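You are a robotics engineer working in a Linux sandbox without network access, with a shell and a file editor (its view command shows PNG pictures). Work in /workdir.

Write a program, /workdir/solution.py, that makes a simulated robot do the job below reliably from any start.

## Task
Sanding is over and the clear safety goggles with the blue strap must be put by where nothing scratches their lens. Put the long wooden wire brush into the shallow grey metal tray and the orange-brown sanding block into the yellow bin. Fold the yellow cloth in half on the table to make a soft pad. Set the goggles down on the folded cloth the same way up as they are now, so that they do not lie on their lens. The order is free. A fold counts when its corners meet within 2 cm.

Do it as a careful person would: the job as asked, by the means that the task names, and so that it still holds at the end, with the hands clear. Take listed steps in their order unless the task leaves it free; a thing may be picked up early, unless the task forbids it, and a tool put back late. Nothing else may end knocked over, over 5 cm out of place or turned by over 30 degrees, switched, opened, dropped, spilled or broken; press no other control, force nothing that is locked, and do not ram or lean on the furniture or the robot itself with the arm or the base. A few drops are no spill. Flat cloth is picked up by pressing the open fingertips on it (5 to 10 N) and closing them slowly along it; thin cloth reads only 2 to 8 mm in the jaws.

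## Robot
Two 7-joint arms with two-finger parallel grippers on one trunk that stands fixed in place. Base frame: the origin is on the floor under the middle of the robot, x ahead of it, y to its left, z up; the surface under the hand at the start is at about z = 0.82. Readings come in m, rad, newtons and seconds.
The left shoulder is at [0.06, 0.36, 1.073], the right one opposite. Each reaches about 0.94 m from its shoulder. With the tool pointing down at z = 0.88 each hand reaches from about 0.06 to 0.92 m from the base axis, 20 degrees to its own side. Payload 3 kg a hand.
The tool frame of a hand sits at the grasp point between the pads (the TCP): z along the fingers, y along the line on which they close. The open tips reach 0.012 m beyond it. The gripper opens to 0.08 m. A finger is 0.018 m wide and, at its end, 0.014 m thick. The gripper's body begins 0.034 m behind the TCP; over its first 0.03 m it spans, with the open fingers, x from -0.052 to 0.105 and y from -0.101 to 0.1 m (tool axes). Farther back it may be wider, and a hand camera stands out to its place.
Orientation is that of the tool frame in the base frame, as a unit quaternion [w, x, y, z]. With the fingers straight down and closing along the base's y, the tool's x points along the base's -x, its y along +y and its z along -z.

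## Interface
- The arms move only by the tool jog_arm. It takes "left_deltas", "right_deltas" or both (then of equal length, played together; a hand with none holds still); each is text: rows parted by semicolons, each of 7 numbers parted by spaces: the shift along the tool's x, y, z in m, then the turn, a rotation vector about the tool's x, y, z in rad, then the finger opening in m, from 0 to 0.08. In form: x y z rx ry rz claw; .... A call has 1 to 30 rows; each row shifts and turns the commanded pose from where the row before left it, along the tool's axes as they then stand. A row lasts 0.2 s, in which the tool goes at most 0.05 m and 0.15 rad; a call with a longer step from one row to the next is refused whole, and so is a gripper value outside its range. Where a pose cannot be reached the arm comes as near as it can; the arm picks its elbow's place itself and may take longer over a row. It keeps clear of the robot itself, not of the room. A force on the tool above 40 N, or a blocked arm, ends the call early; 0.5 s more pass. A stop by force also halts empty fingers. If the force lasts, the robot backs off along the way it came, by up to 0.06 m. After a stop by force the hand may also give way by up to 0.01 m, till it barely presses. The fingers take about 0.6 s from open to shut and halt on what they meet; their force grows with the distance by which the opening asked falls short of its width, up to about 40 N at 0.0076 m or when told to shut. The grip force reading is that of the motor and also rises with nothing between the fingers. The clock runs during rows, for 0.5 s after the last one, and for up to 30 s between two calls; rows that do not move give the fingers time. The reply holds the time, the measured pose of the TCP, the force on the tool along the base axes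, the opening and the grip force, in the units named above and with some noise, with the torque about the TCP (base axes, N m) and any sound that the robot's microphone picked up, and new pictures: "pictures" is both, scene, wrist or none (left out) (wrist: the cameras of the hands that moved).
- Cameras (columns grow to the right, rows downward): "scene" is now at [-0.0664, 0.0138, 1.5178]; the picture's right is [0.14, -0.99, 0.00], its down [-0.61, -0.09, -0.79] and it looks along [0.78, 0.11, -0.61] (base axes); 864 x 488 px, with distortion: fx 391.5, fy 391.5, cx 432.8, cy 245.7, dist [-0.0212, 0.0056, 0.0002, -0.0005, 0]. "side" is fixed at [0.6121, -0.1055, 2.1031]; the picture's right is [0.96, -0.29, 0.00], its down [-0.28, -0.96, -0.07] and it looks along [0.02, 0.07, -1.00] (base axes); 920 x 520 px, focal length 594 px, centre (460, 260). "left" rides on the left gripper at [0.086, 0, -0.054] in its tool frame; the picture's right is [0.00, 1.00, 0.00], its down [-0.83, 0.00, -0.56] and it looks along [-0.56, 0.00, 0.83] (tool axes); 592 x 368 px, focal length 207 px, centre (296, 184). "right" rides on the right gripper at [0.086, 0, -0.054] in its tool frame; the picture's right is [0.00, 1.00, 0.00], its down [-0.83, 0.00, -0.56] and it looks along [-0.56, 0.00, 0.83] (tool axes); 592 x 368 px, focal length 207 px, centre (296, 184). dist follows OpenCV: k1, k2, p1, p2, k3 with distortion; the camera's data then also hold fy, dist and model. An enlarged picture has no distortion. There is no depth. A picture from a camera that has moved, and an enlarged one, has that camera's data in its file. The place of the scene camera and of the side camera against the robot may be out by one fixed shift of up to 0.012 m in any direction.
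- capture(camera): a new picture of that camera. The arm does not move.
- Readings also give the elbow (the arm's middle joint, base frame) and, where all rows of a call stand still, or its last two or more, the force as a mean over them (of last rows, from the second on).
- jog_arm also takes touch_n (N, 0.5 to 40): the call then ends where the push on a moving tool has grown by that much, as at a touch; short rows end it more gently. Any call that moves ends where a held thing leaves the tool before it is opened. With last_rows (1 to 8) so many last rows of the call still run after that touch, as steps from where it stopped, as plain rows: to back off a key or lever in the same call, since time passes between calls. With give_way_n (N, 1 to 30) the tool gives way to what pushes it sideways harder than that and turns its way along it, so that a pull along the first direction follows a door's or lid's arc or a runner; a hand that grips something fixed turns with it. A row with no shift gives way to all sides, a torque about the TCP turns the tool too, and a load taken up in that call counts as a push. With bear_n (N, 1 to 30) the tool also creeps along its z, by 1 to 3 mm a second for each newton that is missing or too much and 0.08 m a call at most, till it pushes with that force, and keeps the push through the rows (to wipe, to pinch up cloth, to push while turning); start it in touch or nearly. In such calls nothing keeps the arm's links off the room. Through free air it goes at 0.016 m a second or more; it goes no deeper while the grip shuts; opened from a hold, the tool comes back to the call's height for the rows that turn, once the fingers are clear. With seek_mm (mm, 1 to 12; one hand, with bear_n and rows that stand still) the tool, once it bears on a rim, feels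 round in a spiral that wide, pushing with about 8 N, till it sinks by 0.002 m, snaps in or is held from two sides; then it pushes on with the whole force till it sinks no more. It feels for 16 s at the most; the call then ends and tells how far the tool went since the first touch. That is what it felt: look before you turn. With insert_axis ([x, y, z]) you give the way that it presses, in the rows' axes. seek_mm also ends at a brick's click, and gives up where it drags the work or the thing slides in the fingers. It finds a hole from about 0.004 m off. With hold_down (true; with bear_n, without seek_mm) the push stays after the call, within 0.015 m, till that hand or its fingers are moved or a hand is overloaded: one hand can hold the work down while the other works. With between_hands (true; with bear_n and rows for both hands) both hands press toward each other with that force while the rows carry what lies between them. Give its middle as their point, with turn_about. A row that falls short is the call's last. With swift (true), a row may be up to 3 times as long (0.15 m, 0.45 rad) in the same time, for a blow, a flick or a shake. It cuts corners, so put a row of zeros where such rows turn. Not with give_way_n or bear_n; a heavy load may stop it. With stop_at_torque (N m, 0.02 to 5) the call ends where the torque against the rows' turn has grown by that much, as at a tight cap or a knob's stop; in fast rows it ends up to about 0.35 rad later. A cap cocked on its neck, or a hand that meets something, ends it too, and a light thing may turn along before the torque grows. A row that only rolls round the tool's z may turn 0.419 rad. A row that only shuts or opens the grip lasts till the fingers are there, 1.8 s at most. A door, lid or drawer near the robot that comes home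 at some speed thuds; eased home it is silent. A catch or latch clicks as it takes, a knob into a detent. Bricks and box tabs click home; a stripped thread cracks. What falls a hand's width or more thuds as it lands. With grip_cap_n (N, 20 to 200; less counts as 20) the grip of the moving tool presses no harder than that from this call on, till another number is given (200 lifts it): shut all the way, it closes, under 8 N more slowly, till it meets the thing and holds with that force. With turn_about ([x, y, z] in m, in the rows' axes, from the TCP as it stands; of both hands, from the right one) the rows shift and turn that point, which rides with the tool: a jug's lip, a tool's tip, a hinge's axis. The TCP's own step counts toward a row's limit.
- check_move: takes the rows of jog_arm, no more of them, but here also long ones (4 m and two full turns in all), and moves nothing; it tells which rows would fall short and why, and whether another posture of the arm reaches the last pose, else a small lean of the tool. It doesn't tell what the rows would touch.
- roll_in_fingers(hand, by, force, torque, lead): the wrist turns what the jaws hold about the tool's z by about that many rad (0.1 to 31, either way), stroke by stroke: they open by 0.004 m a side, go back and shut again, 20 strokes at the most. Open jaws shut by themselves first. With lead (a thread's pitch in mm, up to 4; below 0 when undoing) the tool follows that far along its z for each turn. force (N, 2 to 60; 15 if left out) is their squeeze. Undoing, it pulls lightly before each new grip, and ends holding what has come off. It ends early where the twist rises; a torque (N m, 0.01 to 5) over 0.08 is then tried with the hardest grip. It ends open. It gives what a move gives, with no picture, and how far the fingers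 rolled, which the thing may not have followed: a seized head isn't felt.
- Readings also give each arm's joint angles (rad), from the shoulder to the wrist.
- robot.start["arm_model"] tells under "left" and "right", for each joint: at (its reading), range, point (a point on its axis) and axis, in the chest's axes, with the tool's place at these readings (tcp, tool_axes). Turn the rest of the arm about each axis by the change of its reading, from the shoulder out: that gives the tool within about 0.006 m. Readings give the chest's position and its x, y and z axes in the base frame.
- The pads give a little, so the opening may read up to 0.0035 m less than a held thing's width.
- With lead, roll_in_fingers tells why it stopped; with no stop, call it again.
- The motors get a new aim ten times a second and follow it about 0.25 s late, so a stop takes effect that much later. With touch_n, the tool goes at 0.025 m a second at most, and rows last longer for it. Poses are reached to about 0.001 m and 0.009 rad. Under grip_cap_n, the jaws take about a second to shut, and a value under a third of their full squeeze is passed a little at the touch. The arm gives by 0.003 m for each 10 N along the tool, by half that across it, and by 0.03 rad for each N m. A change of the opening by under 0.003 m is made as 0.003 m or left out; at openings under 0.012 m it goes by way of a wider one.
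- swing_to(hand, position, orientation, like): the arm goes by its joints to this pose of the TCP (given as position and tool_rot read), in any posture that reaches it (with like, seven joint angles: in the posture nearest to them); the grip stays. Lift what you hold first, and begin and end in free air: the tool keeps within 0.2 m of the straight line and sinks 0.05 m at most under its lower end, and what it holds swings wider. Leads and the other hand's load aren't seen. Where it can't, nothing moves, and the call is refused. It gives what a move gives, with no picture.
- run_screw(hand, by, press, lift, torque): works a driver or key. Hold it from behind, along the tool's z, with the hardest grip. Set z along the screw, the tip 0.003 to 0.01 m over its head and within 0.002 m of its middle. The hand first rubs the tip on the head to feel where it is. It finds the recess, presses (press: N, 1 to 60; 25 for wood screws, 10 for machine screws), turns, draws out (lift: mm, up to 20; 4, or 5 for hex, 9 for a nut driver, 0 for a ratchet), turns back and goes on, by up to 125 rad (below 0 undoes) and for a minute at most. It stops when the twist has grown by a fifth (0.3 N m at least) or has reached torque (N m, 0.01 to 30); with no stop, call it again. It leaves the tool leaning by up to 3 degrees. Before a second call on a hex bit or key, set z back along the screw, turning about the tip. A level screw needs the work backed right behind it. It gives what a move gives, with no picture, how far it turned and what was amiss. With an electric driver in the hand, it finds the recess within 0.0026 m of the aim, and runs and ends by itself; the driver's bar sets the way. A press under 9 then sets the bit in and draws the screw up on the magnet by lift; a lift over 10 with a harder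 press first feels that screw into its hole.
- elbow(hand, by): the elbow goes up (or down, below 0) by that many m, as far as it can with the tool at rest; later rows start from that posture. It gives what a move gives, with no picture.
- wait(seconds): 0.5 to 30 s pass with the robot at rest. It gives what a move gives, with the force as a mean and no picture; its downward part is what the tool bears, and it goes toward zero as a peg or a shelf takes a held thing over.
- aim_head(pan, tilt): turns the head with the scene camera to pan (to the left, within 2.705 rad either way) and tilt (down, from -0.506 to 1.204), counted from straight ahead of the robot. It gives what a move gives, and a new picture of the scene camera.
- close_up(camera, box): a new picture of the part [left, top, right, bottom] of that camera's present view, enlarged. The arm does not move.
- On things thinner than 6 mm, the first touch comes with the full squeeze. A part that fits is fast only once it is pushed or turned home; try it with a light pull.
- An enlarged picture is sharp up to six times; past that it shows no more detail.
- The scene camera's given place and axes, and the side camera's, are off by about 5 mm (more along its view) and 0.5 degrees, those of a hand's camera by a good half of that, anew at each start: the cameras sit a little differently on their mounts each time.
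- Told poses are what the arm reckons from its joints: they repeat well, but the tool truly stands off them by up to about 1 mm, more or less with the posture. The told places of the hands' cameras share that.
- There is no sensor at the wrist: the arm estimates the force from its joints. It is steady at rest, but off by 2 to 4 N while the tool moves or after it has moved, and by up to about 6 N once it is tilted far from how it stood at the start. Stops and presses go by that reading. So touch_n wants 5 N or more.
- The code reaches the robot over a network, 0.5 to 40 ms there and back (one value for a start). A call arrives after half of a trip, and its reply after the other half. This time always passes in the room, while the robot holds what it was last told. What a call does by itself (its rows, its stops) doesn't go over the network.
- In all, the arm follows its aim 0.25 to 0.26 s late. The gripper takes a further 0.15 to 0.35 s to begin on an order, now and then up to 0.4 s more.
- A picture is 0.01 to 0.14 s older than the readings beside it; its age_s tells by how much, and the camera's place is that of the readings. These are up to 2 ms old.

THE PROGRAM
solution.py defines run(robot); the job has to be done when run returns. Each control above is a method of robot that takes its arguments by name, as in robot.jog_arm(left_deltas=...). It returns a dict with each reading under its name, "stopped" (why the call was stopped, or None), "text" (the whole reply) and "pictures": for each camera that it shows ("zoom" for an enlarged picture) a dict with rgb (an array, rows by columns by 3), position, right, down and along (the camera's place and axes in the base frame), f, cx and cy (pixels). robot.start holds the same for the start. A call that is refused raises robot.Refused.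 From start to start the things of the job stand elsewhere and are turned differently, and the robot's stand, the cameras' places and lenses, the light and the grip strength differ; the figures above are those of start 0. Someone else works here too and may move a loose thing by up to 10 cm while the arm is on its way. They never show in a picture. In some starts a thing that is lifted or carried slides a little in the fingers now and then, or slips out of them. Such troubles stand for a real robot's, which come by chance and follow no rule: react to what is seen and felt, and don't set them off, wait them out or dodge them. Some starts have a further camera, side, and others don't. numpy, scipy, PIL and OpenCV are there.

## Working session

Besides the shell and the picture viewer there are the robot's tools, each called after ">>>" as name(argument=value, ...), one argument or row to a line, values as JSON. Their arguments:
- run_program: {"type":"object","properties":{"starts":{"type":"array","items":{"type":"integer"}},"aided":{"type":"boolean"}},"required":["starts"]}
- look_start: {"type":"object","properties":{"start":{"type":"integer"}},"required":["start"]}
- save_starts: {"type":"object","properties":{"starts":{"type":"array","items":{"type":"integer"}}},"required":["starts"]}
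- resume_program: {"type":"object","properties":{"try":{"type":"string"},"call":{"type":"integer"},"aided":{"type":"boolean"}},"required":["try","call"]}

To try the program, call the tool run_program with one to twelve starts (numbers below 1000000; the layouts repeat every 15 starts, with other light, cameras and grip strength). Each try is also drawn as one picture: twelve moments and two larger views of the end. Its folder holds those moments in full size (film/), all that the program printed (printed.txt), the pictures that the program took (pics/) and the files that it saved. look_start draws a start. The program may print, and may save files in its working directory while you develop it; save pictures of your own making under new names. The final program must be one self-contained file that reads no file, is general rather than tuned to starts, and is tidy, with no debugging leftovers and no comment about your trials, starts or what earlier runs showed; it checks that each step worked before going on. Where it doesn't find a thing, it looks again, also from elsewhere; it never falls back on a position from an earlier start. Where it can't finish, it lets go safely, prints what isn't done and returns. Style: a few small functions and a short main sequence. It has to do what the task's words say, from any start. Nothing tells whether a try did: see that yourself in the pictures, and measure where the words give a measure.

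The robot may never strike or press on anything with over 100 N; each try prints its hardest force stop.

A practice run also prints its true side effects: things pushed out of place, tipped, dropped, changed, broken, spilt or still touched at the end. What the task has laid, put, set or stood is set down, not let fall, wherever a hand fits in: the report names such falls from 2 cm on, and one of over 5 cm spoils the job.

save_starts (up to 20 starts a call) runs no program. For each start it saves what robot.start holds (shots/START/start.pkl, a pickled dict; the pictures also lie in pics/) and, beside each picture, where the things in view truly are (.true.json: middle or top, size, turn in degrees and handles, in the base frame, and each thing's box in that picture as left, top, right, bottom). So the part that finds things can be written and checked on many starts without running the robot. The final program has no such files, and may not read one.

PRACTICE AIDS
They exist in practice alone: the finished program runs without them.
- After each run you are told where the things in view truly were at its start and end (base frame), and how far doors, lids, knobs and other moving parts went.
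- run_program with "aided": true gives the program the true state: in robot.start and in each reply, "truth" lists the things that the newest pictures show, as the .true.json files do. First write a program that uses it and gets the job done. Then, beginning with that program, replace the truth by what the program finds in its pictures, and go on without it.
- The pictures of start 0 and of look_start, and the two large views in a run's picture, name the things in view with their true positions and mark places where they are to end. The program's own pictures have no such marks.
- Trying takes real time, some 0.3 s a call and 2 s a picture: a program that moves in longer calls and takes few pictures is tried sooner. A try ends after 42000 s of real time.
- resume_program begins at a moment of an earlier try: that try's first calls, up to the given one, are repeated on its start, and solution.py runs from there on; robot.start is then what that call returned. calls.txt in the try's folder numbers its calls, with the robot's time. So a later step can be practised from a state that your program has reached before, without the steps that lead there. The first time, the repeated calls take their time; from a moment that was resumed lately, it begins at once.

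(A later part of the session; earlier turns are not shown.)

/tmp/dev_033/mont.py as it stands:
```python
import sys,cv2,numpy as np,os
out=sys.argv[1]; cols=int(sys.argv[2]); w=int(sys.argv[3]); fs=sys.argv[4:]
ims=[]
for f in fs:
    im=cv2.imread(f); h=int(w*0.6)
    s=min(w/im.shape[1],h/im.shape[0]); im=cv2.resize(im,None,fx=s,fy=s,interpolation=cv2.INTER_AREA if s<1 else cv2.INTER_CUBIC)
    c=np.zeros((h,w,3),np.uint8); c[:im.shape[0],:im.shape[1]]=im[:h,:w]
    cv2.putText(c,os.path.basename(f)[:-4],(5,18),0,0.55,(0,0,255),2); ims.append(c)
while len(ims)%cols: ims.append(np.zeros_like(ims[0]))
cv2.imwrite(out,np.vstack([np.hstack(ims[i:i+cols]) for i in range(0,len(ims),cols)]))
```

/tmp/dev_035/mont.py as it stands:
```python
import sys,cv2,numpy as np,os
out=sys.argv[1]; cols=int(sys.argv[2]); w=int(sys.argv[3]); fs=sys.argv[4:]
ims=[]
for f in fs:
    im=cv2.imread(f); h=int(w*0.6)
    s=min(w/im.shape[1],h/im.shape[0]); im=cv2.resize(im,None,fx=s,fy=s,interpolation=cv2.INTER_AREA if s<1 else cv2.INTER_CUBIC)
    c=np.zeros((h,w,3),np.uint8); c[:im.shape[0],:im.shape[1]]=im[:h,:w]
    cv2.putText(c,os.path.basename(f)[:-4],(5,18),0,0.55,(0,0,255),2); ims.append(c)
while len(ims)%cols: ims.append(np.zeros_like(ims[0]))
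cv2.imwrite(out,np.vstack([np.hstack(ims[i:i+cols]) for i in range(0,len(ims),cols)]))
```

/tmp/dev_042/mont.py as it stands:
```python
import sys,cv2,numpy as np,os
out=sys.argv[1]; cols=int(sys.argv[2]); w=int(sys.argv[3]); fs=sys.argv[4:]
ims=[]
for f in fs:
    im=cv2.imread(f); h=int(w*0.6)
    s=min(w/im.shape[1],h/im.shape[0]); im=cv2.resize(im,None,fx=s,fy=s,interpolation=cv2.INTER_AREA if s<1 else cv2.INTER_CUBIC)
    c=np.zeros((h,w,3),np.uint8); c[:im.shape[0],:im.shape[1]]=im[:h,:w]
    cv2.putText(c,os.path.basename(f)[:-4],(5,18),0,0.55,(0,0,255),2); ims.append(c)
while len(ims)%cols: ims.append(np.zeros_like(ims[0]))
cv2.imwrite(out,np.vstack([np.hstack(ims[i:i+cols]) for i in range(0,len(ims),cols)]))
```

```bash
cd /workdir; sed -n 720,985p solution.py
```

```text
        return cheapest_spots(spots, 800)


# ---------------------------------------------------------------- taking and putting

Load = namedtuple("Load", "name grip height parts points")


def handle_of(bench, name):
    return EDGE_HANDLE if bench.shapes[name].solid is BLOCK_ON_EDGE else HANDLES[name]


def planner(bench, name, handle, own_heights=None):
    """Gives a function that finds a grip's best pose at some spots, among the other things as they now stand."""
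    maps, swept, points = bench.maps(CLEARANCES, name), swept_points(handle.opening), hand_points(handle.opening)

    def clearing(hand, poses):
        over_itself = 0 if own_heights is None else rises(hand, poses, points, [own_heights])
        return np.maximum(rises(hand, poses, swept, maps), over_itself)

    return lambda grip, spots, taking=False: best_pose(grip, spots, clearing, bench.failed, taking)


def ranked(plans):
    """The plans that can be had, best first, with their grips' awkwardness counted in."""
    plans = [plan._replace(cost=plan.cost + awkwardness(plan.grip)) for plan in plans if np.isfinite(plan.cost)]
    return sorted(plans, key=lambda plan: plan.cost)


def ways_to_take(bench, name, grips):
    """Plans for taking a thing where it lies. Mere fingertips can be set on it at any yaw, also off its middle."""
    best = planner(bench, name, grips[0].handle, grown(height_map(bench.parts(name)), 2) + 0.002)
    spots = np.r_[bench.places[name], 0, 0][None]
    if grips[0].handle is FINGERTIPS:
        spots = np.array([[*placed([0.6 * along, 0, 0], bench.places[name])[:2], yaw, 0, abs(along) / 0.018]
                          for along in HANDLES[name].along[::3] for yaw in np.radians(np.arange(-90, 90, 15))])
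    return ranked(best(grip, spots, taking=True) for grip in grips)


def relay_spots(bench, name, grip):
    """Free spots from which this grip can take the thing."""
    best, spots = planner(bench, name, grip.handle), bench.free_spots(name, grip.hand)
    spots[:, 4] = [best(grip, spot[None], taking=True).cost for spot in spots]
    return cheapest_spots(spots, 80)


def with_drag(bench, name, plan):
    """Adds the spot, a straight and free way off, where the thing is best gripped, or else lies nearest."""
    hand, handle, points = plan.grip.hand, handle_of(bench, name), hand_points(FINGERTIPS.opening)
    lengths, yaws = combos(np.arange(0, 0.11, 0.02), np.radians(np.arange(0, 360, 15))).T
    shifts = np.c_[lengths * np.cos(yaws), lengths * np.sin(yaws), np.zeros((len(yaws), 4))]
    poses, places = plan.pose + shifts, bench.places[name] + shifts[:, :3]
    room, rise = bench.room(name, places), rises(hand, poses, points, bench.maps([0.004], name))[0]
    free = (room > min(room[0], 0.01) - 0.003) & (rise < 0.001) & (stretch(hand, poses + HOVER) < 0.714)
    free = np.logical_and.accumulate(free.reshape(len(set(lengths)), -1)).ravel() & (lengths > 0)
    spots, best = as_spots(places, room, hand)[free], planner(bench, name, handle)
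    ends = [best(grip, spots, taking=True) for grip in grips_of(handle._replace(along=(0,))) if free.any()]
    ends = [(end.cost, end.spot) for end in ranked(ends)] + [(30 + spot[4], spot) for spot in spots]
    cost, spot = min(ends, key=lambda end: end[0], default=(np.inf, None))
    return plan._replace(cost=plan.cost + cost, spot=spot)


def plan_dragging(bench, name):
    """The best drag. A thing that lies in or on another is not dragged."""
    plans = ranked(with_drag(bench, name, plan) for plan in ways_to_take(bench, name, grips_of(FINGERTIPS))[:12])
    if not plans or bench.room(name, bench.places[name][None])[0] < -0.03:
        raise Trouble(f"no hand reaches the {name}")
    return plans[0]


def plan_taking(bench, name):
    """The best grip for the whole way, or else for putting the thing by to grip it anew, or else for dragging it."""
    grips = grips_of(handle_of(bench, name))
    best, takes = planner(bench, name, grips[0].handle), ways_to_take(bench, name, grips)
    if not takes:
        return plan_dragging(bench, name)

    def cheapest(plans, spots):
        return min((plan._replace(cost=plan.cost + best(plan.grip, spots).cost) for plan in plans),
                   key=lambda plan: plan.cost)

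    there = goal_spots(name, bench.places[GOALS[name].name])
    direct = cheapest(takes, there)
    if direct.cost > 7:
        lasts = ranked(best(grip, there) for grip in grips)
        if not lasts:
            raise Trouble(f"no pose reaches the {GOALS[name].name}")
        spots = relay_spots(bench, name, lasts[0].grip)
        relay = cheapest(takes[:25], spots)
        if relay.cost + lasts[0].cost + 2.5 < direct.cost:
            return relay._replace(relay=spots)
    return direct if np.isfinite(direct.cost) else plan_dragging(bench, name)


def plan_putting(bench, hand, spots):
    load = bench.held[hand]
    if spots is None:
        spots = goal_spots(load.name, bench.places[GOALS[load.name].name])
    plan = planner(bench, load.name, load.grip.handle)(load.grip, spots + [0, 0, 0, load.height, 0])
    if not np.isfinite(plan.cost):
        raise Trouble(f"no pose to set the {load.name} down")
    return plan


def hover_over(bench, name):
    """Hovers over the planned grip and looks again, until what it sees no longer changes the plan."""
    arms, plan = bench.arms, plan_taking(bench, name)
    for _ in range(4):
        hand, shape = plan.grip.hand, bench.shapes[name]
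        arms.travel({OTHER[hand]: WATCH[OTHER[hand]]})
        arms.travel({hand: plan.pose + HOVER})
        if not bench.look(hand, [name]):
            bench.failed.append(plan.pose)
            raise Trouble(f"the {name} is not seen from above")
        for same in ways_to_take(bench, name, [plan.grip]):
            if close(same.pose, plan.pose, 0.025, 0.3) and bench.shapes[name] is shape:
                arms.claw[hand] = plan.grip.handle.opening
                arms.go({hand: [same.pose + HOVER]})
                return plan._replace(pose=same.pose)
        plan = plan_taking(bench, name)
    raise Trouble("the plan keeps changing")


def drag(bench, name, plan):
    """Draws a thing to where it can be gripped, with the fingertips pressed on its top."""
    arms, hand, plan = bench.arms, plan.grip.hand, with_drag(bench, name, plan)
    if plan.spot is None or not 0.003 < arms.lower(hand, plan.pose - HOVER * 0.11) < 0.02:
        bench.failed.append(plan.pose)
        arms.go({hand: [plan.pose + HOVER]}, 0.025)
        raise Trouble(f"the fingertips could not draw the {name}")
    pressed, way = arms.pose(hand) - HOVER * 0.015, np.r_[plan.spot[:2] - bench.places[name][:2], 0, 0, 0, 0]
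    arms.move({hand: [pressed, pressed + way]}, 0.006)
    arms.go({hand: [pressed + way + HOVER]}, 0.025)


def take(bench, name, plan):
    """Goes down, grips the thing and checks that it is in the jaws."""
    arms, hand, handle = bench.arms, plan.grip.hand, plan.grip.handle
    short = arms.lower(hand, plan.pose)
    if short > 0.015:
        bench.failed.append(plan.pose)
        raise Trouble(f"the hand met something on its way down to the {name}")
    arms.grip({hand: 0}, grip_cap_n=handle.squeeze)
    if not handle.widths[0] < arms.width(hand) < handle.widths[1]:
        raise Trouble(f"the jaws missed the {name}")
    level = plan.pose * [1, 1, 1, 1, 0, 1] + [0, 0, short, 0, 0, 0]
    box = box_points(bench.shapes[name])
    box[:, 2] -= np.maximum(plan.grip.along * (plan.grip.along - box[:, 0]), 0) / 0.2  # the longer end may sag
    *parts, points = [(placed(part, bench.places[name]) - level[:3]) @ axes_of(level)
                      for part in bench.shapes[name].solid + [box]]
    bench.held[hand] = Load(name, plan.grip, level[2] - TABLE - handle.height, parts, points)
    bench.unsettled.add(name)


def carry(bench, hand, pose):
    """Brings the load over a pose by the way that lets it stay lowest, just clear of what stands there."""
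    load, start, maps = bench.held[hand], bench.arms.pose(hand), bench.maps([0.02])
    points, ways = np.r_[hand_points(load.grip.handle.opening), load.points], []
    for reach in (0.68, 0.74, 0.8, 0.62):
        way = spaced([route(hand, start, pose, reach)], 0.027)[0] * [1, 1, 0, 1, 1, 1]
        heights = np.maximum(rises(hand, way, points, maps)[0] + 0.013, pose[2] + 0.021)
        rows = np.arange(len(way))
        way[:, 2] = np.max(np.minimum(heights, pose[2] + 0.14) - 0.027 * abs(rows - rows[:, None]), axis=1)
        ways.append((np.sum(heights - pose[2]) + 9 * (stretch(hand, way).max() > 0.714), way))
    bench.arms.go({hand: min(ways, key=lambda way: way[0])[1]})
    if bench.arms.width(hand) < load.grip.handle.widths[0]:
        raise Trouble("it slipped out of the jaws")


def put(bench, hand, spots):
    """Sets the held thing down on one of these spots, or without any in its goal, and lets go."""
    arms, name = bench.arms, bench.held[hand].name
    for _ in range(3):
        carry(bench, hand, plan_putting(bench, hand, spots).pose)
        if spots is None:
            bench.look(hand, [GOALS[name].name])
        plan = plan_putting(bench, hand, spots)
        carry(bench, hand, plan.pose)
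        if arms.lower(hand, plan.pose - HOVER * 0.02) < 0.028:
            arms.grip({hand: plan.grip.handle.opening})
            bench.places[name] = plan.spot[:3]
            bench.unsettled.discard(bench.held.pop(hand).name)
            return arms.go({hand: [plan.pose + HOVER]}, 0.025)
        bench.failed.append(plan.pose)
    raise Trouble(f"something is in the way under the {name}")


def still_holds(bench, hand):
    if hand in bench.held:
        bench.arms.grip({hand: 0})
        if bench.arms.width(hand) < 0.008:
            del bench.held[hand]
    return hand in bench.held


def unload(bench, hand):
    """Sets down what is still in the jaws: on a free spot if one is in reach, or else straight below."""
    arms = bench.arms
    with contextlib.suppress(Trouble):
        if still_holds(bench, hand):
            put(bench, hand, bench.free_spots(bench.held[hand].name, hand))
    if still_holds(bench, hand):
        arms.move({hand: [np.r_[arms.pose(hand)[:2], TABLE + 0.02, arms.pose(hand)[3:]]]}, 0.004, touch_n=6)


def let_go(bench):
    """Leaves both hands empty, open and clear of the bench."""
    arms = bench.arms
    for hand in HANDS:
        with contextlib.suppress(Trouble):
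            unload(bench, hand)
        bench.held.pop(hand, None)
        with contextlib.suppress(Trouble):
            if arms.claw[hand] < 0.03:
                arms.grip({hand: OPEN})
            if arms.pose(hand)[2] < TABLE + 0.14:
                arms.move({hand: [arms.pose(hand) + HOVER]}, 0.025)


def in_goal(bench, name):
    goal = GOALS[name]
    return margin(name, bench.places[name], bench.places[goal.name]) > -goal.slack


def put_away(bench, name):
    """Brings a thing to its goal, in as many grips as it takes, until it has been set down and is seen there."""
    pair = [name, GOALS[name].name]
    if "pad" in pair and bench.fold_gap is None:
        raise Trouble("the cloth is not folded")
    troubles, seen = [f"the {name} is not seen in its place"], all(each in bench.places for each in pair)
    for tries_left in range(7, -1, -1):
        if not seen:
            bench.survey(pair, from_nearer=troubles.count(troubles[-1]) % 2 == 0)
        if in_goal(bench, name) and not (name in bench.unsettled and tries_left):
            return
        if not tries_left:
            raise Trouble(troubles[-1])
        try:
            plan = hover_over(bench, name)
            if plan.grip.handle is FINGERTIPS:
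                drag(bench, name, plan)
            else:
                take(bench, name, plan)
                put(bench, plan.grip.hand, plan.relay)
            seen = bench.look(plan.grip.hand, pair if in_goal(bench, name) else [name])
        except Trouble as trouble:
            print(f"{name}: {trouble}")
            troubles, seen = troubles + [str(trouble)], False
            let_go(bench)


# ---------------------------------------------------------------- folding

# The pinched middle line's way as (forward, up, tilt): held up so that both halves hang, then laid down
# as it is drawn away, with the fingertips tilted back so that the cloth trails behind them.
LAY_DOWN = np.array([(-0.11, 0.145, 0), (-0.09, 0.125, 0.5), (-0.03, 0.104, 0.6), (0.03, 0.064, 0.5),
                     (0.075, 0.03, 0.25), (0.09, 0.024, 0)])
PINCH, PINCHED = 0.06, (0.0012, 0.008)  # the jaws' opening before a pinch, and the widths that a pinch may read


def cloth_corners(view, place, side):
    """The far and the near corner on one side of the cloth."""
    corner, size = place[:2] - 0.22, (440, 440)
    yellow = np.uint8(view.from_above(view.likeness("yellow"), corner, size, TABLE + 0.001) > 0.4)
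    around = view.outline(CLOTH, place, corner, size, TABLE, 0.001, 0.03)
    patches = label(cv2.morphologyEx(yellow, cv2.MORPH_OPEN, np.ones((3, 3))) & around)[0]
```

>>> run_program(
  starts=[250,251,253,254,255,256,257,258,259,260,261,262],
  aided=false,
)

```text
start 250: the program ran to its end; ended at 178 s after 78 calls; force stops 0; side effects: none; picture: runs/042_start250/film.png
truly, at the start (base frame, m): wire brush middle [0.708, 0.034, 0.839], turned 92.0 degrees; silver plug tray top [0.45, -0.234, 0.824], turned 90.0 degrees; sanding block middle [0.656, -0.23, 0.837], turned 134.0 degrees; parts bin middle [0.826, -0.421, 0.87], turned -3.0 degrees; polishing cloth middle [0.499, 0.132, 0.821], its own corners [[0.632, -0.005, 0.821], [0.636, 0.256, 0.821], [0.373, 0.263, 0.821], [0.369, 0.002, 0.821]], 100% lying open; body repair table top top [0.61, -0.1, 0.82], turned 90.0 degrees; safety goggles middle [0.52, 0.484, 0.857], turned -177.0 degrees; plug tray middle [0.45, -0.234, 0.837], turned 90.0 degrees; wheel weight middle [0.778, -0.458, 0.827], turned -14.0 degrees
truly, at the end (base frame, m): wire brush middle [0.448, -0.233, 0.843], turned 66.0 degrees; silver plug tray top [0.45, -0.234, 0.824], turned 90.0 degrees; sanding block middle [0.823, -0.426, 0.845], turned 176.0 degrees; parts bin middle [0.826, -0.421, 0.87], turned -3.0 degrees; polishing cloth middle [0.552, 0.13, 0.822], its own corners [[0.485, -0.001, 0.821], [0.497, 0.259, 0.821], [0.496, 0.26, 0.823], [0.49, 0.002, 0.823]], 57% lying open; body repair table top top [0.61, -0.1, 0.82], turned 90.0 degrees; safety goggles middle [0.553, 0.127, 0.859], turned -1.0 degrees; plug tray middle [0.45, -0.234, 0.837], turned 90.0 degrees
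All done.

start 251: the program ran to its end; ended at 212 s after 89 calls; force stops 0; side effects: none; picture: runs/042_start251/film.png
truly, at the start (base frame, m): wire brush middle [0.891, 0.02, 0.839], turned -163.0 degrees; silver plug tray top [0.686, -0.4, 0.824], turned 90.0 degrees; sanding block middle [0.926, -0.196, 0.837], turned -177.0 degrees; parts bin middle [0.898, -0.417, 0.87], turned 92.0 degrees; polishing cloth middle [0.599, -0.068, 0.821], its own corners [[0.732, -0.205, 0.821], [0.736, 0.056, 0.821], [0.473, 0.063, 0.821], [0.469, -0.198, 0.821]], 100% lying open; body repair table top top [0.71, -0.3, 0.82], turned 90.0 degrees; safety goggles middle [0.64, 0.264, 0.857], turned -12.0 degrees; plug tray middle [0.686, -0.4, 0.837], turned 90.0 degrees
truly, at the end (base frame, m): wire brush middle [0.686, -0.398, 0.843], turned 102.0 degrees; silver plug tray top [0.686, -0.4, 0.824], turned 90.0 degrees; sanding block middle [0.925, -0.416, 0.848], turned 94.0 degrees; parts bin middle [0.892, -0.416, 0.87], turned 93.0 degrees; polishing cloth middle [0.651, -0.071, 0.822], its own corners [[0.585, -0.203, 0.821], [0.593, 0.058, 0.821], [0.595, 0.058, 0.823], [0.59, -0.199, 0.823]], 58% lying open; body repair table top top [0.71, -0.3, 0.82], turned 90.0 degrees; safety goggles middle [0.655, -0.071, 0.859], turned 175.0 degrees
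All done.

start 253: the program ran to its end; ended at 215 s after 92 calls; force stops 0; side effects: none; picture: runs/042_start253/film.png
truly, at the start (base frame, m): wire brush middle [0.868, 0.239, 0.839], turned -14.0 degrees; silver plug tray top [0.5, -0.394, 0.824], turned 90.0 degrees; sanding block middle [0.908, -0.081, 0.837], turned -57.0 degrees; parts bin middle [0.88, -0.427, 0.87], turned 75.0 degrees; polishing cloth middle [0.549, -0.018, 0.821], its own corners [[0.682, -0.155, 0.821], [0.686, 0.106, 0.821], [0.423, 0.113, 0.821], [0.419, -0.148, 0.821]], 100% lying open; body repair table top top [0.66, -0.25, 0.82], turned 90.0 degrees; safety goggles middle [0.556, 0.281, 0.857], turned 139.0 degrees; plug tray middle [0.5, -0.394, 0.837], turned 90.0 degrees
truly, at the end (base frame, m): wire brush middle [0.494, -0.386, 0.843], turned -66.0 degrees; silver plug tray top [0.5, -0.394, 0.824], turned 90.0 degrees; sanding block middle [0.9, -0.432, 0.847], turned 75.0 degrees; parts bin middle [0.88, -0.427, 0.87], turned 75.0 degrees; polishing cloth middle [0.597, -0.017, 0.822], its own corners [[0.533, -0.15, 0.821], [0.54, 0.111, 0.821], [0.538, 0.111, 0.823], [0.538, -0.147, 0.823]], 55% lying open; body repair table top top [0.66, -0.25, 0.82], turned 90.0 degrees; safety goggles middle [0.599, -0.016, 0.86], turned 2.0 degrees; plug tray middle [0.5, -0.394, 0.837], turned 90.0 degrees
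All done.

start 254: the program ran to its end; ended at 213 s after 93 calls; force stops 0; side effects: none; picture: runs/042_start254/film.png
truly, at the start (base frame, m): wire brush middle [0.892, 0.08, 0.839], turned -159.0 degrees; silver plug tray top [0.559, -0.35, 0.824], turned 90.0 degrees; sanding block middle [0.741, -0.166, 0.837], turned -83.0 degrees; parts bin middle [0.829, -0.418, 0.87], turned 156.0 degrees; polishing cloth middle [0.549, -0.018, 0.821], its own corners [[0.682, -0.155, 0.821], [0.686, 0.106, 0.821], [0.423, 0.113, 0.821], [0.419, -0.148, 0.821]], 100% lying open; body repair table top top [0.66, -0.25, 0.82], turned 90.0 degrees; safety goggles middle [0.521, 0.272, 0.857], turned -148.0 degrees; plug tray middle [0.559, -0.35, 0.837], turned 90.0 degrees
truly, at the end (base frame, m): wire brush middle [0.559, -0.347, 0.838], turned 90.0 degrees; silver plug tray top [0.559, -0.35, 0.824], turned 90.0 degrees; sanding block middle [0.84, -0.414, 0.845], turned -25.0 degrees; parts bin middle [0.829, -0.418, 0.87], turned 156.0 degrees; polishing cloth middle [0.598, -0.018, 0.822], its own corners [[0.534, -0.151, 0.821], [0.541, 0.11, 0.821], [0.541, 0.11, 0.823], [0.538, -0.148, 0.823]], 56% lying open; body repair table top top [0.66, -0.25, 0.82], turned 90.0 degrees; safety goggles middle [0.598, -0.02, 0.859], turned 0.0 degrees; plug tray middle [0.559, -0.35, 0.837], turned 90.0 degrees
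brush: it slipped out of the jaws
All done.

start 255: the program ran to its end; ended at 276 s after 126 calls; force stops 0; side effects: none; picture: runs/042_start255/film.png
truly, at the start (base frame, m): wire brush middle [0.852, 0.223, 0.839], turned 51.0 degrees; silver plug tray top [0.644, -0.3, 0.824], turned 90.0 degrees; sanding block middle [0.88, -0.091, 0.837], turned -30.0 degrees; parts bin middle [0.896, -0.365, 0.87], turned -157.0 degrees; polishing cloth middle [0.599, 0.031, 0.821], its own corners [[0.732, -0.105, 0.821], [0.736, 0.155, 0.821], [0.473, 0.162, 0.821], [0.469, -0.098, 0.821]], 100% lying open; body repair table top top [0.71, -0.2, 0.82], turned 90.0 degrees; safety goggles middle [0.609, 0.33, 0.857], turned 111.0 degrees; plug tray middle [0.644, -0.3, 0.837], turned 90.0 degrees
truly, at the end (base frame, m): wire brush middle [0.646, -0.304, 0.843], turned -116.0 degrees; silver plug tray top [0.644, -0.3, 0.824], turned 90.0 degrees; sanding block middle [0.889, -0.345, 0.847], turned -157.0 degrees; parts bin middle [0.896, -0.365, 0.87], turned -157.0 degrees; polishing cloth middle [0.647, 0.03, 0.822], its own corners [[0.584, -0.103, 0.821], [0.588, 0.158, 0.821], [0.589, 0.159, 0.822], [0.588, -0.099, 0.823]], 56% lying open; body repair table top top [0.71, -0.2, 0.82], turned 90.0 degrees; safety goggles middle [0.651, 0.032, 0.859], turned -8.0 degrees; plug tray middle [0.644, -0.3, 0.837], turned 90.0 degrees
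All done.

start 256: the program ran to its end; ended at 367 s after 158 calls; force stops 0; side effects: none; picture: runs/042_start256/film.png
truly, at the start (base frame, m): wire brush middle [0.892, 0.23, 0.839], turned -37.0 degrees; silver plug tray top [0.665, -0.3, 0.824], turned 90.0 degrees; sanding block middle [0.83, 0.042, 0.837], turned 47.0 degrees; parts bin middle [0.888, -0.324, 0.87], turned 28.0 degrees; polishing cloth middle [0.599, 0.031, 0.821], its own corners [[0.732, -0.105, 0.821], [0.736, 0.155, 0.821], [0.473, 0.162, 0.821], [0.469, -0.098, 0.821]], 100% lying open; body repair table top top [0.71, -0.2, 0.82], turned 90.0 degrees; safety goggles middle [0.661, 0.373, 0.857], turned -26.0 degrees; plug tray middle [0.665, -0.3, 0.837], turned 90.0 degrees
truly, at the end (base frame, m): wire brush middle [0.664, -0.307, 0.843], turned 66.0 degrees; silver plug tray top [0.665, -0.3, 0.824], turned 90.0 degrees; sanding block middle [0.905, -0.356, 0.848], turned 29.0 degrees; parts bin middle [0.888, -0.324, 0.87], turned 28.0 degrees; polishing cloth middle [0.644, 0.029, 0.822], its own corners [[0.578, -0.103, 0.821], [0.593, 0.156, 0.821], [0.591, 0.16, 0.823], [0.581, -0.099, 0.823]], 56% lying open; body repair table top top [0.71, -0.2, 0.82], turned 90.0 degrees; safety goggles middle [0.654, 0.03, 0.859], turned -3.0 degrees; plug tray middle [0.665, -0.3, 0.837], turned 90.0 degrees
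truly, parts that move: diagnostic station print button slides from 0 (shut) to 5 (open) mm: -0 at the start, -0 to -0 on the way, -0 at the end
block: the jaws missed the block
brush: it slipped out of the jaws
fold: the pinch was uneven
fold: the pinch was uneven
All done.

start 257: the program ran to its end; ended at 238 s after 107 calls; force stops 0; side effects: none; picture: runs/042_start257/film.png
truly, at the start (base frame, m): wire brush middle [0.834, 0.076, 0.839], turned -35.0 degrees; silver plug tray top [0.527, -0.4, 0.824], turned 90.0 degrees; sanding block middle [0.744, -0.091, 0.837], turned 70.0 degrees; parts bin middle [0.756, -0.341, 0.87], turned -137.0 degrees; polishing cloth middle [0.499, -0.069, 0.821], its own corners [[0.632, -0.205, 0.821], [0.636, 0.055, 0.821], [0.373, 0.062, 0.821], [0.369, -0.198, 0.821]], 100% lying open; body repair table top top [0.61, -0.3, 0.82], turned 90.0 degrees; safety goggles middle [0.538, 0.246, 0.857], turned -113.0 degrees; felt pad middle [0.8, 0.33, 0.84], turned -180.0 degrees; plug tray middle [0.527, -0.4, 0.837], turned 90.0 degrees; wheel weight middle [0.697, -0.286, 0.827], turned -125.0 degrees; wheel weight middle [0.731, -0.246, 0.827], turned -126.0 degrees; wheel weight middle [0.73, -0.313, 0.827], turned -136.0 degrees; wheel weight middle [0.762, -0.28, 0.827], turned -148.0 degrees
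truly, at the end (base frame, m): wire brush middle [0.526, -0.403, 0.843], turned -116.0 degrees; silver plug tray top [0.527, -0.4, 0.824], turned 90.0 degrees; sanding block middle [0.741, -0.326, 0.847], turned 41.0 degrees; parts bin middle [0.756, -0.341, 0.87], turned -137.0 degrees; polishing cloth middle [0.546, -0.07, 0.822], its own corners [[0.481, -0.202, 0.821], [0.489, 0.058, 0.821], [0.489, 0.059, 0.823], [0.487, -0.2, 0.823]], 56% lying open; body repair table top top [0.61, -0.3, 0.82], turned 90.0 degrees; safety goggles middle [0.548, -0.07, 0.859], turned -2.0 degrees; plug tray middle [0.527, -0.4, 0.837], turned 90.0 degrees
brush: it slipped out of the jaws
All done.

start 258: the program ran to its end; ended at 182 s after 79 calls; force stops 0; side effects: none; picture: runs/042_start258/film.png
truly, at the start (base frame, m): wire brush middle [0.829, 0.208, 0.839], turned 75.0 degrees; silver plug tray top [0.5, -0.275, 0.824], turned 90.0 degrees; sanding block middle [0.871, -0.073, 0.837], turned 163.0 degrees; parts bin middle [0.784, -0.283, 0.87], turned -79.0 degrees; polishing cloth middle [0.549, 0.082, 0.821], its own corners [[0.682, -0.055, 0.821], [0.686, 0.206, 0.821], [0.423, 0.213, 0.821], [0.419, -0.048, 0.821]], 100% lying open; body repair table top top [0.66, -0.15, 0.82], turned 90.0 degrees; safety goggles middle [0.533, 0.397, 0.857], turned 134.0 degrees; wheel weight middle [0.691, -0.253, 0.827], turned -69.0 degrees; wheel weight middle [0.736, -0.245, 0.827], turned -91.0 degrees; wheel weight middle [0.706, -0.303, 0.827], turned -67.0 degrees; wheel weight middle [0.747, -0.29, 0.827], turned -78.0 degrees; plug tray middle [0.5, -0.275, 0.837], turned 90.0 degrees
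truly, at the end (base frame, m): wire brush middle [0.5, -0.276, 0.843], turned 66.0 degrees; silver plug tray top [0.5, -0.275, 0.824], turned 90.0 degrees; sanding block middle [0.763, -0.288, 0.847], turned -81.0 degrees; parts bin middle [0.784, -0.283, 0.87], turned -79.0 degrees; polishing cloth middle [0.599, 0.081, 0.822], its own corners [[0.533, -0.05, 0.821], [0.543, 0.211, 0.821], [0.542, 0.209, 0.822], [0.538, -0.048, 0.823]], 56% lying open; body repair table top top [0.66, -0.15, 0.82], turned 90.0 degrees; safety goggles middle [0.603, 0.083, 0.859], turned -3.0 degrees; plug tray middle [0.5, -0.275, 0.837], turned 90.0 degrees
All done.

start 259: the program ran to its end; ended at 237 s after 104 calls; force stops 0; side effects: none; picture: runs/042_start259/film.png
truly, at the start (base frame, m): wire brush middle [0.853, 0.219, 0.839], turned 27.0 degrees; silver plug tray top [0.617, -0.25, 0.824], turned 90.0 degrees; sanding block middle [0.762, 0.037, 0.837], turned 141.0 degrees; parts bin middle [0.828, -0.401, 0.87], turned -20.0 degrees; polishing cloth middle [0.549, 0.082, 0.821], its own corners [[0.682, -0.055, 0.821], [0.686, 0.206, 0.821], [0.423, 0.213, 0.821], [0.419, -0.048, 0.821]], 100% lying open; body repair table top top [0.66, -0.15, 0.82], turned 90.0 degrees; safety goggles middle [0.459, 0.414, 0.857], turned -143.0 degrees; plug tray middle [0.617, -0.25, 0.837], turned 90.0 degrees
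truly, at the end (base frame, m): wire brush middle [0.626, -0.254, 0.843], turned -66.0 degrees; silver plug tray top [0.617, -0.25, 0.824], turned 90.0 degrees; sanding block middle [0.823, -0.421, 0.847], turned 160.0 degrees; parts bin middle [0.828, -0.401, 0.87], turned -20.0 degrees; polishing cloth middle [0.599, 0.081, 0.822], its own corners [[0.537, -0.052, 0.821], [0.54, 0.209, 0.821], [0.541, 0.21, 0.822], [0.54, -0.049, 0.823]], 56% lying open; body repair table top top [0.66, -0.15, 0.82], turned 90.0 degrees; safety goggles middle [0.604, 0.086, 0.859], turned -6.0 degrees; plug tray middle [0.617, -0.25, 0.837], turned 90.0 degrees
block: it slipped out of the jaws
brush: the hand met something on its way down to the brush
All done.

start 260: the program ran to its end; ended at 340 s after 145 calls; force stops 0; side effects: none; picture: runs/042_start260/film.png
truly, at the start (base frame, m): wire brush middle [0.815, 0.205, 0.839], turned 26.0 degrees; silver plug tray top [0.57, -0.25, 0.824], turned 90.0 degrees; sanding block middle [0.775, 0.046, 0.837], turned -51.0 degrees; parts bin middle [0.766, -0.483, 0.87], turned -84.0 degrees; polishing cloth middle [0.549, 0.081, 0.821], its own corners [[0.682, -0.055, 0.821], [0.686, 0.205, 0.821], [0.423, 0.212, 0.821], [0.419, -0.048, 0.821]], 100% lying open; body repair table top top [0.66, -0.15, 0.82], turned 90.0 degrees; safety goggles middle [0.455, 0.379, 0.857], turned 147.0 degrees; plug tray middle [0.57, -0.25, 0.837], turned 90.0 degrees; wheel weight middle [0.675, -0.446, 0.827], turned -73.0 degrees
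truly, at the end (base frame, m): wire brush middle [0.569, -0.25, 0.838], turned 66.0 degrees; silver plug tray top [0.569, -0.25, 0.824], turned 90.0 degrees; sanding block middle [0.748, -0.489, 0.846], turned 97.0 degrees; parts bin middle [0.766, -0.483, 0.87], turned -84.0 degrees; polishing cloth middle [0.597, 0.067, 0.822], its own corners [[0.524, -0.06, 0.821], [0.549, 0.199, 0.821], [0.55, 0.199, 0.823], [0.528, -0.058, 0.823]], 56% lying open; body repair table top top [0.66, -0.15, 0.82], turned 90.0 degrees; safety goggles middle [0.6, 0.065, 0.859], turned -3.0 degrees; plug tray middle [0.569, -0.25, 0.837], turned 90.0 degrees
block: the plan keeps changing
brush: it slipped out of the jaws
brush: it slipped out of the jaws
All done.

start 261: the program ran to its end; ended at 182 s after 78 calls; force stops 0; side effects: none; picture: runs/042_start261/film.png
truly, at the start (base frame, m): wire brush middle [0.933, 0.144, 0.839], turned -174.0 degrees; silver plug tray top [0.596, -0.3, 0.824], turned 90.0 degrees; sanding block middle [0.813, 0.016, 0.837], turned -146.0 degrees; parts bin middle [0.827, -0.309, 0.87], turned 41.0 degrees; polishing cloth middle [0.599, 0.032, 0.821], its own corners [[0.732, -0.105, 0.821], [0.736, 0.156, 0.821], [0.473, 0.163, 0.821], [0.469, -0.098, 0.821]], 100% lying open; body repair table top top [0.71, -0.2, 0.82], turned 90.0 degrees; safety goggles middle [0.51, 0.365, 0.857], turned 17.0 degrees; plug tray middle [0.596, -0.3, 0.837], turned 90.0 degrees; wheel weight middle [0.819, -0.369, 0.827], turned 29.0 degrees; wheel weight middle [0.852, -0.337, 0.827], turned 42.0 degrees; wheel weight middle [0.849, -0.404, 0.827], turned 52.0 degrees; wheel weight middle [0.884, -0.366, 0.827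], turned 53.0 degrees
truly, at the end (base frame, m): wire brush middle [0.602, -0.299, 0.843], turned 91.0 degrees; silver plug tray top [0.596, -0.3, 0.824], turned 90.0 degrees; sanding block middle [0.823, -0.322, 0.845], turned -140.0 degrees; parts bin middle [0.827, -0.309, 0.87], turned 41.0 degrees; polishing cloth middle [0.646, 0.031, 0.822], its own corners [[0.582, -0.101, 0.821], [0.589, 0.16, 0.821], [0.588, 0.158, 0.822], [0.587, -0.099, 0.823]], 56% lying open; body repair table top top [0.71, -0.2, 0.82], turned 90.0 degrees; safety goggles middle [0.645, 0.031, 0.86], turned 3.0 degrees; plug tray middle [0.596, -0.3, 0.837], turned 90.0 degrees
All done.

start 262: the program ran to its end; ended at 268 s after 119 calls; force stops 0; side effects: none; picture: runs/042_start262/film.png
truly, at the start (base frame, m): wire brush middle [0.741, 0.141, 0.839], turned -73.0 degrees; silver plug tray top [0.45, -0.246, 0.824], turned 90.0 degrees; sanding block middle [0.618, -0.112, 0.837], turned 77.0 degrees; parts bin middle [0.829, -0.351, 0.87], turned 69.0 degrees; polishing cloth middle [0.499, 0.132, 0.821], its own corners [[0.632, -0.005, 0.821], [0.636, 0.256, 0.821], [0.373, 0.263, 0.821], [0.369, 0.002, 0.821]], 100% lying open; body repair table top top [0.61, -0.1, 0.82], turned 90.0 degrees; safety goggles middle [0.503, 0.469, 0.857], turned -156.0 degrees; plug tray middle [0.45, -0.246, 0.837], turned 90.0 degrees
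truly, at the end (base frame, m): wire brush middle [0.452, -0.245, 0.843], turned -114.0 degrees; silver plug tray top [0.45, -0.246, 0.824], turned 90.0 degrees; sanding block middle [0.83, -0.357, 0.845], turned 67.0 degrees; parts bin middle [0.829, -0.351, 0.87], turned 69.0 degrees; polishing cloth middle [0.548, 0.131, 0.822], its own corners [[0.485, -0.001, 0.821], [0.49, 0.259, 0.821], [0.489, 0.259, 0.822], [0.49, 0.0, 0.823]], 56% lying open; body repair table top top [0.61, -0.1, 0.82], turned 90.0 degrees; safety goggles middle [0.551, 0.131, 0.859], turned -1.0 degrees; plug tray middle [0.45, -0.246, 0.837], turned 90.0 degrees
block: it slipped out of the jaws
brush: the jaws missed the brush
goggles: it slipped out of the jaws
All done.
```

View /workdir/runs/042_start262/film.png

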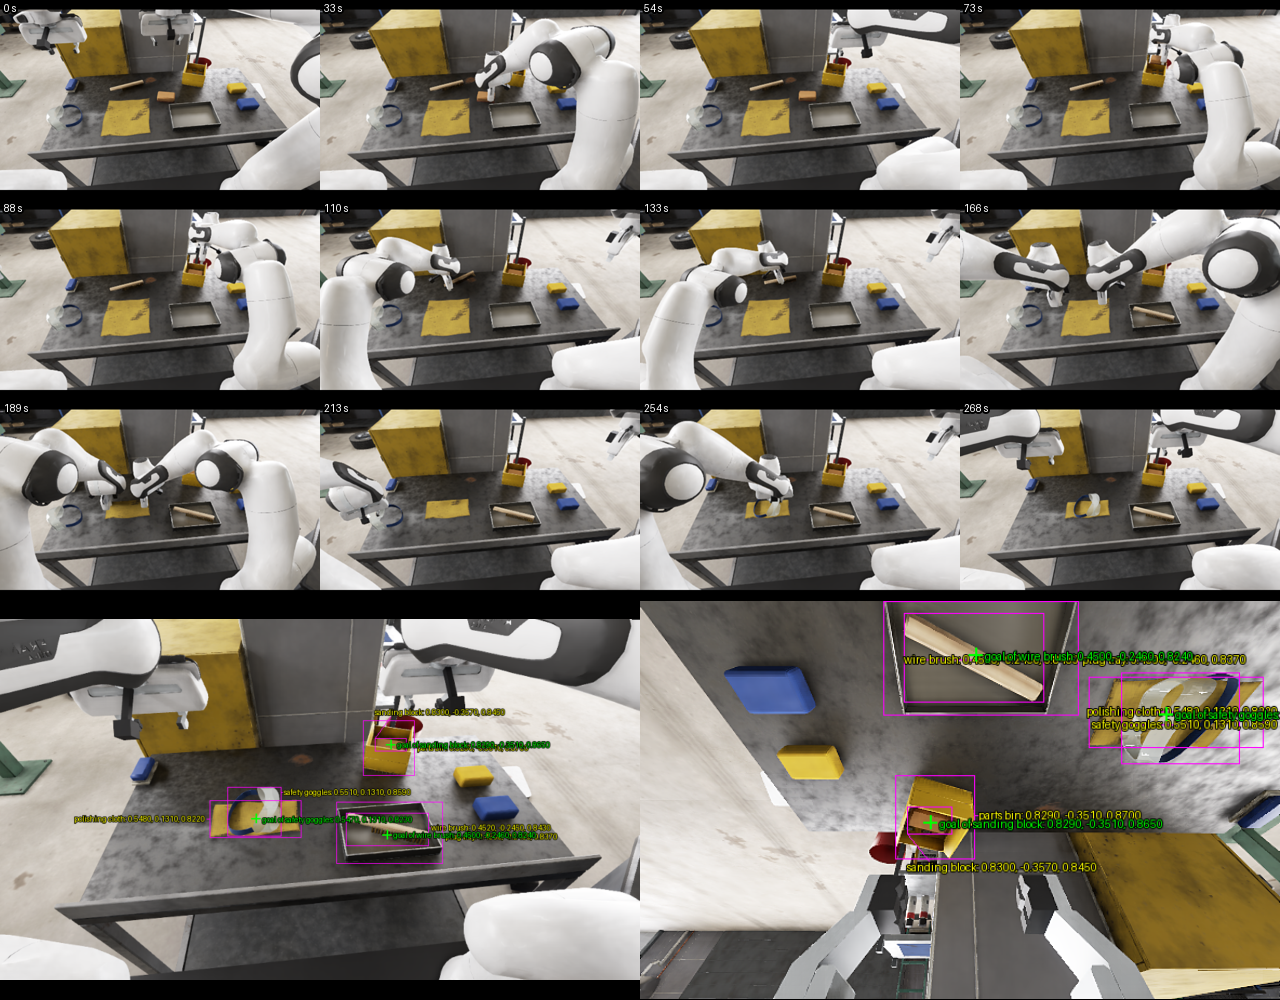

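View /workdir/runs/042_start256/film.png

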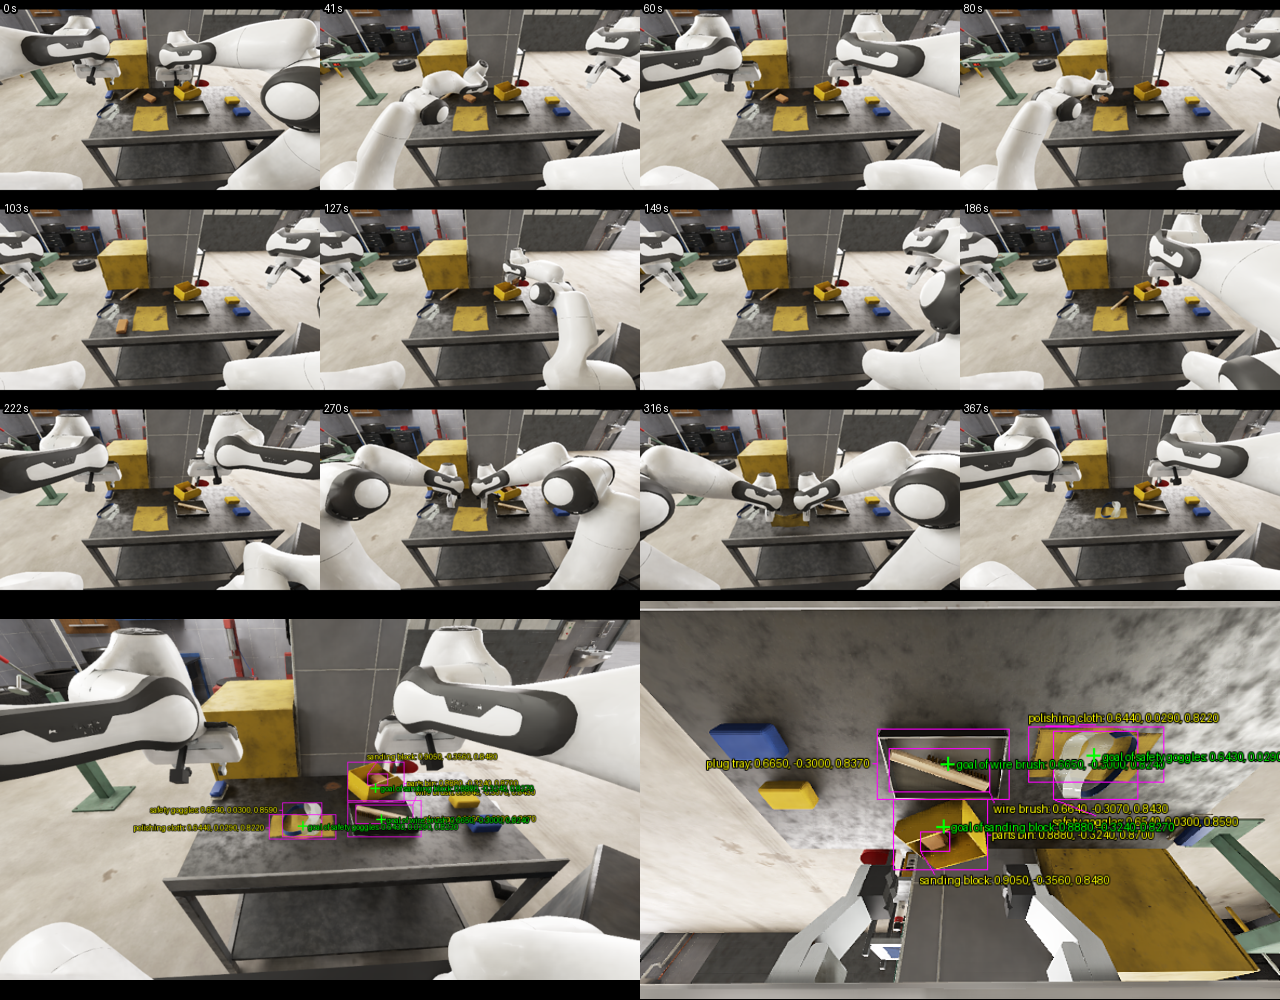

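```bash
cd /workdir; ls runs/042_start262 runs/042_start262/film; python3 dev/t_buckle.py runs/042_start256
```

```text
runs/042_start262:
calls.txt
film
film.png
pics
printed.txt
solution.py

runs/042_start262/film:
00_0s.png
01_33s.png
02_54s.png
03_73s.png
04_88s.png
05_110s.png
06_133s.png
07_166s.png
08_189s.png
09_213s.png
10_254s.png
11_268s.png
042_start256 119_l p 96/-98=-2 | 120_r p 53/-108=-55 | 137_l p 96/-98=-2 | 138_r p 67/-92=-24 | 155_l p 95/-98=-3 | 156_r p 104/-91=13 | 161_l l -5/-103=1 | 162_r l -4/-96=11
```

```bash
cd /workdir; P=runs/042_start256/pics; python3 dev/mont.py /tmp/m256.png 2 592 $P/119_left.png $P/120_right.png $P/137_left.png $P/138_right.png $P/155_left.png $P/156_right.png; python3 dev/t_buckle.py runs/042_*
```

```text
042_start250 059_l p 111/-109=2 | 060_r p 112/-105=7 | 065_l l 8/-111=7 | 067_r l -7/-108=-5
042_start251 075_l p 103/-105=-2 | 076_r p 110/-104=5 | 081_l l 5/-104=11 | 082_r l -7/-107=-4
042_start253 073_l p 109/-113=-5 | 074_r p 105/-100=4 | 079_l l 4/-112=1 | 080_r l -8/-103=-1 | 085_l l 2/-114=-2 | 086_r l -9/-104=-3
042_start254 081_l p 106/-108=-1 | 082_r p 119/-116=2 | 087_l l 2/-110=2 | 088_r l -11/-117=-18
042_start255 118_l p 103/-106=-4 | 119_r p 106/-101=5 | 123_l l -5/-110=-5 | 124_r l -9/-106=-4
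042_start256 119_l p 96/-98=-2 | 120_r p 53/-108=-55 | 137_l p 96/-98=-2 | 138_r p 67/-92=-24 | 155_l p 95/-98=-3 | 156_r p 104/-91=13 | 161_l l -5/-103=1 | 162_r l -4/-96=11
042_start257 097_l p 104/-111=-6 | 098_r p 106/-101=4 | 103_l l 3/-113=0 | 104_r l -5/-109=-4
042_start258 061_l p 109/-109=1 | 062_r p 102/-98=3 | 067_l l 2/-109=4 | 068_r l -6/-104=0
042_start259 091_l p 109/-112=-4 | 092_r p 103/-95=9 | 097_l l -1/-113=-4 | 098_r l -10/-100=1
042_start260 140_l p 103/-104=-1 | 141_r p 113/-107=6 | 146_l l 2/-102=10 | 147_r l 0/-109=2
042_start261 062_l p 116/-119=-2 | 063_r p 108/-103=5 | 068_l l 1/-120=-9 | 069_r l -8/-107=-5
042_start262 092_l p 118/-120=-3 | 093_r p 114/-109=6 | 098_l l 1/-122=-12 | 099_r l -8/-112=-11
```

View /tmp/m256.png

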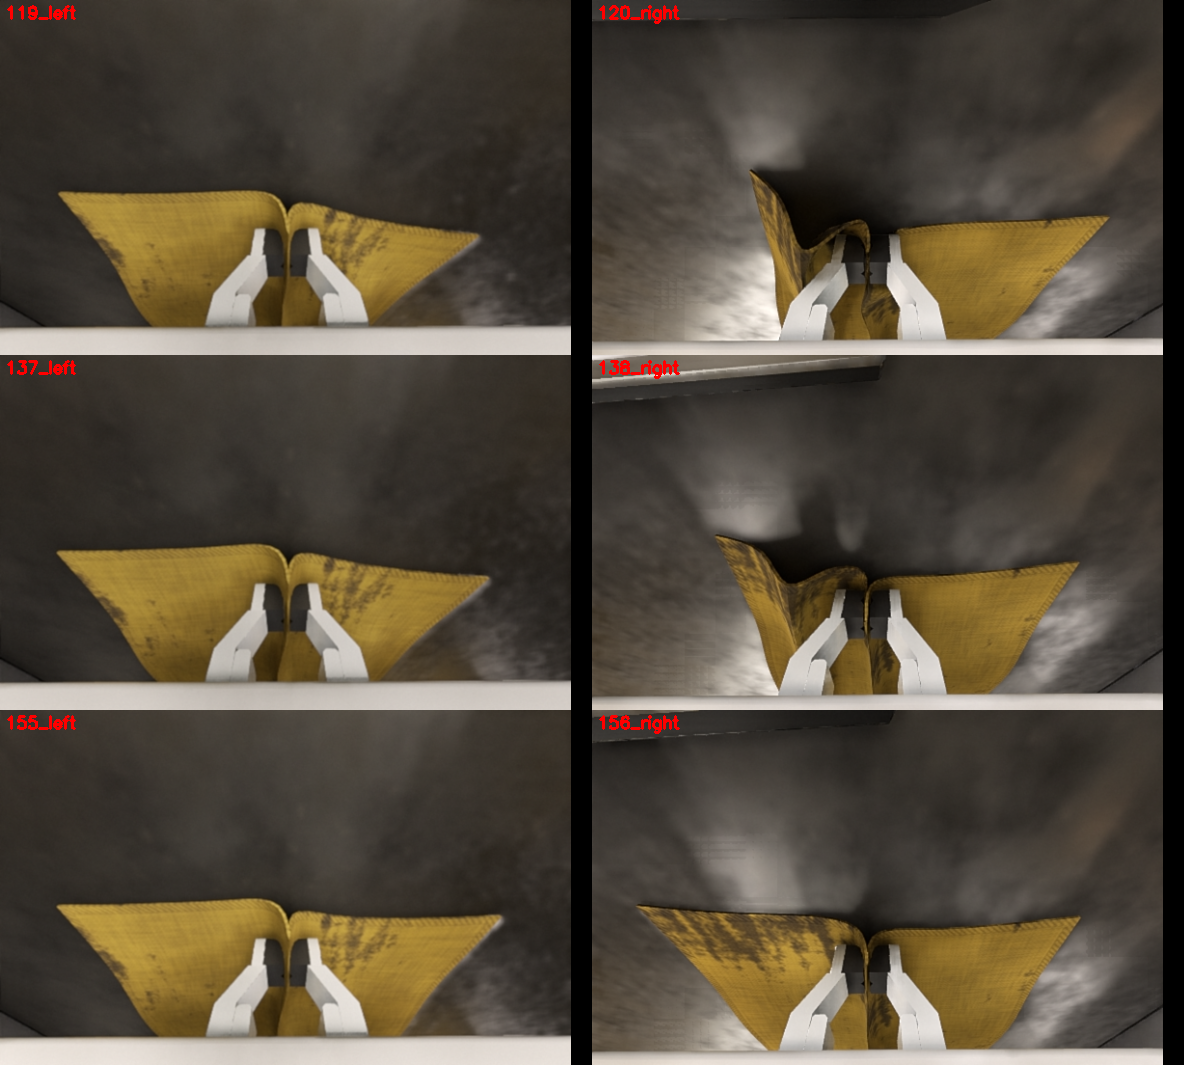

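```bash
cd /workdir; python3 - <<'E'
from PIL import Image, ImageDraw
ids=[250,251,253,254,255,257,258,259,260,261]
W,H=512,320
out=Image.new('RGB',(W*3,H*4))
for i,s in enumerate(ids):
    im=Image.open(f'runs/042_start{s}/film.png').convert('RGB'); w,h=im.size
    c=im.crop((w//2,600,w,h)).resize((W,H)); ImageDraw.Draw(c).text((5,5),str(s),fill=(255,0,0))
    out.paste(c,(i%3*W,i//3*H))
out.save('/tmp/ends042.png')
E
```

```text
(no output)
```

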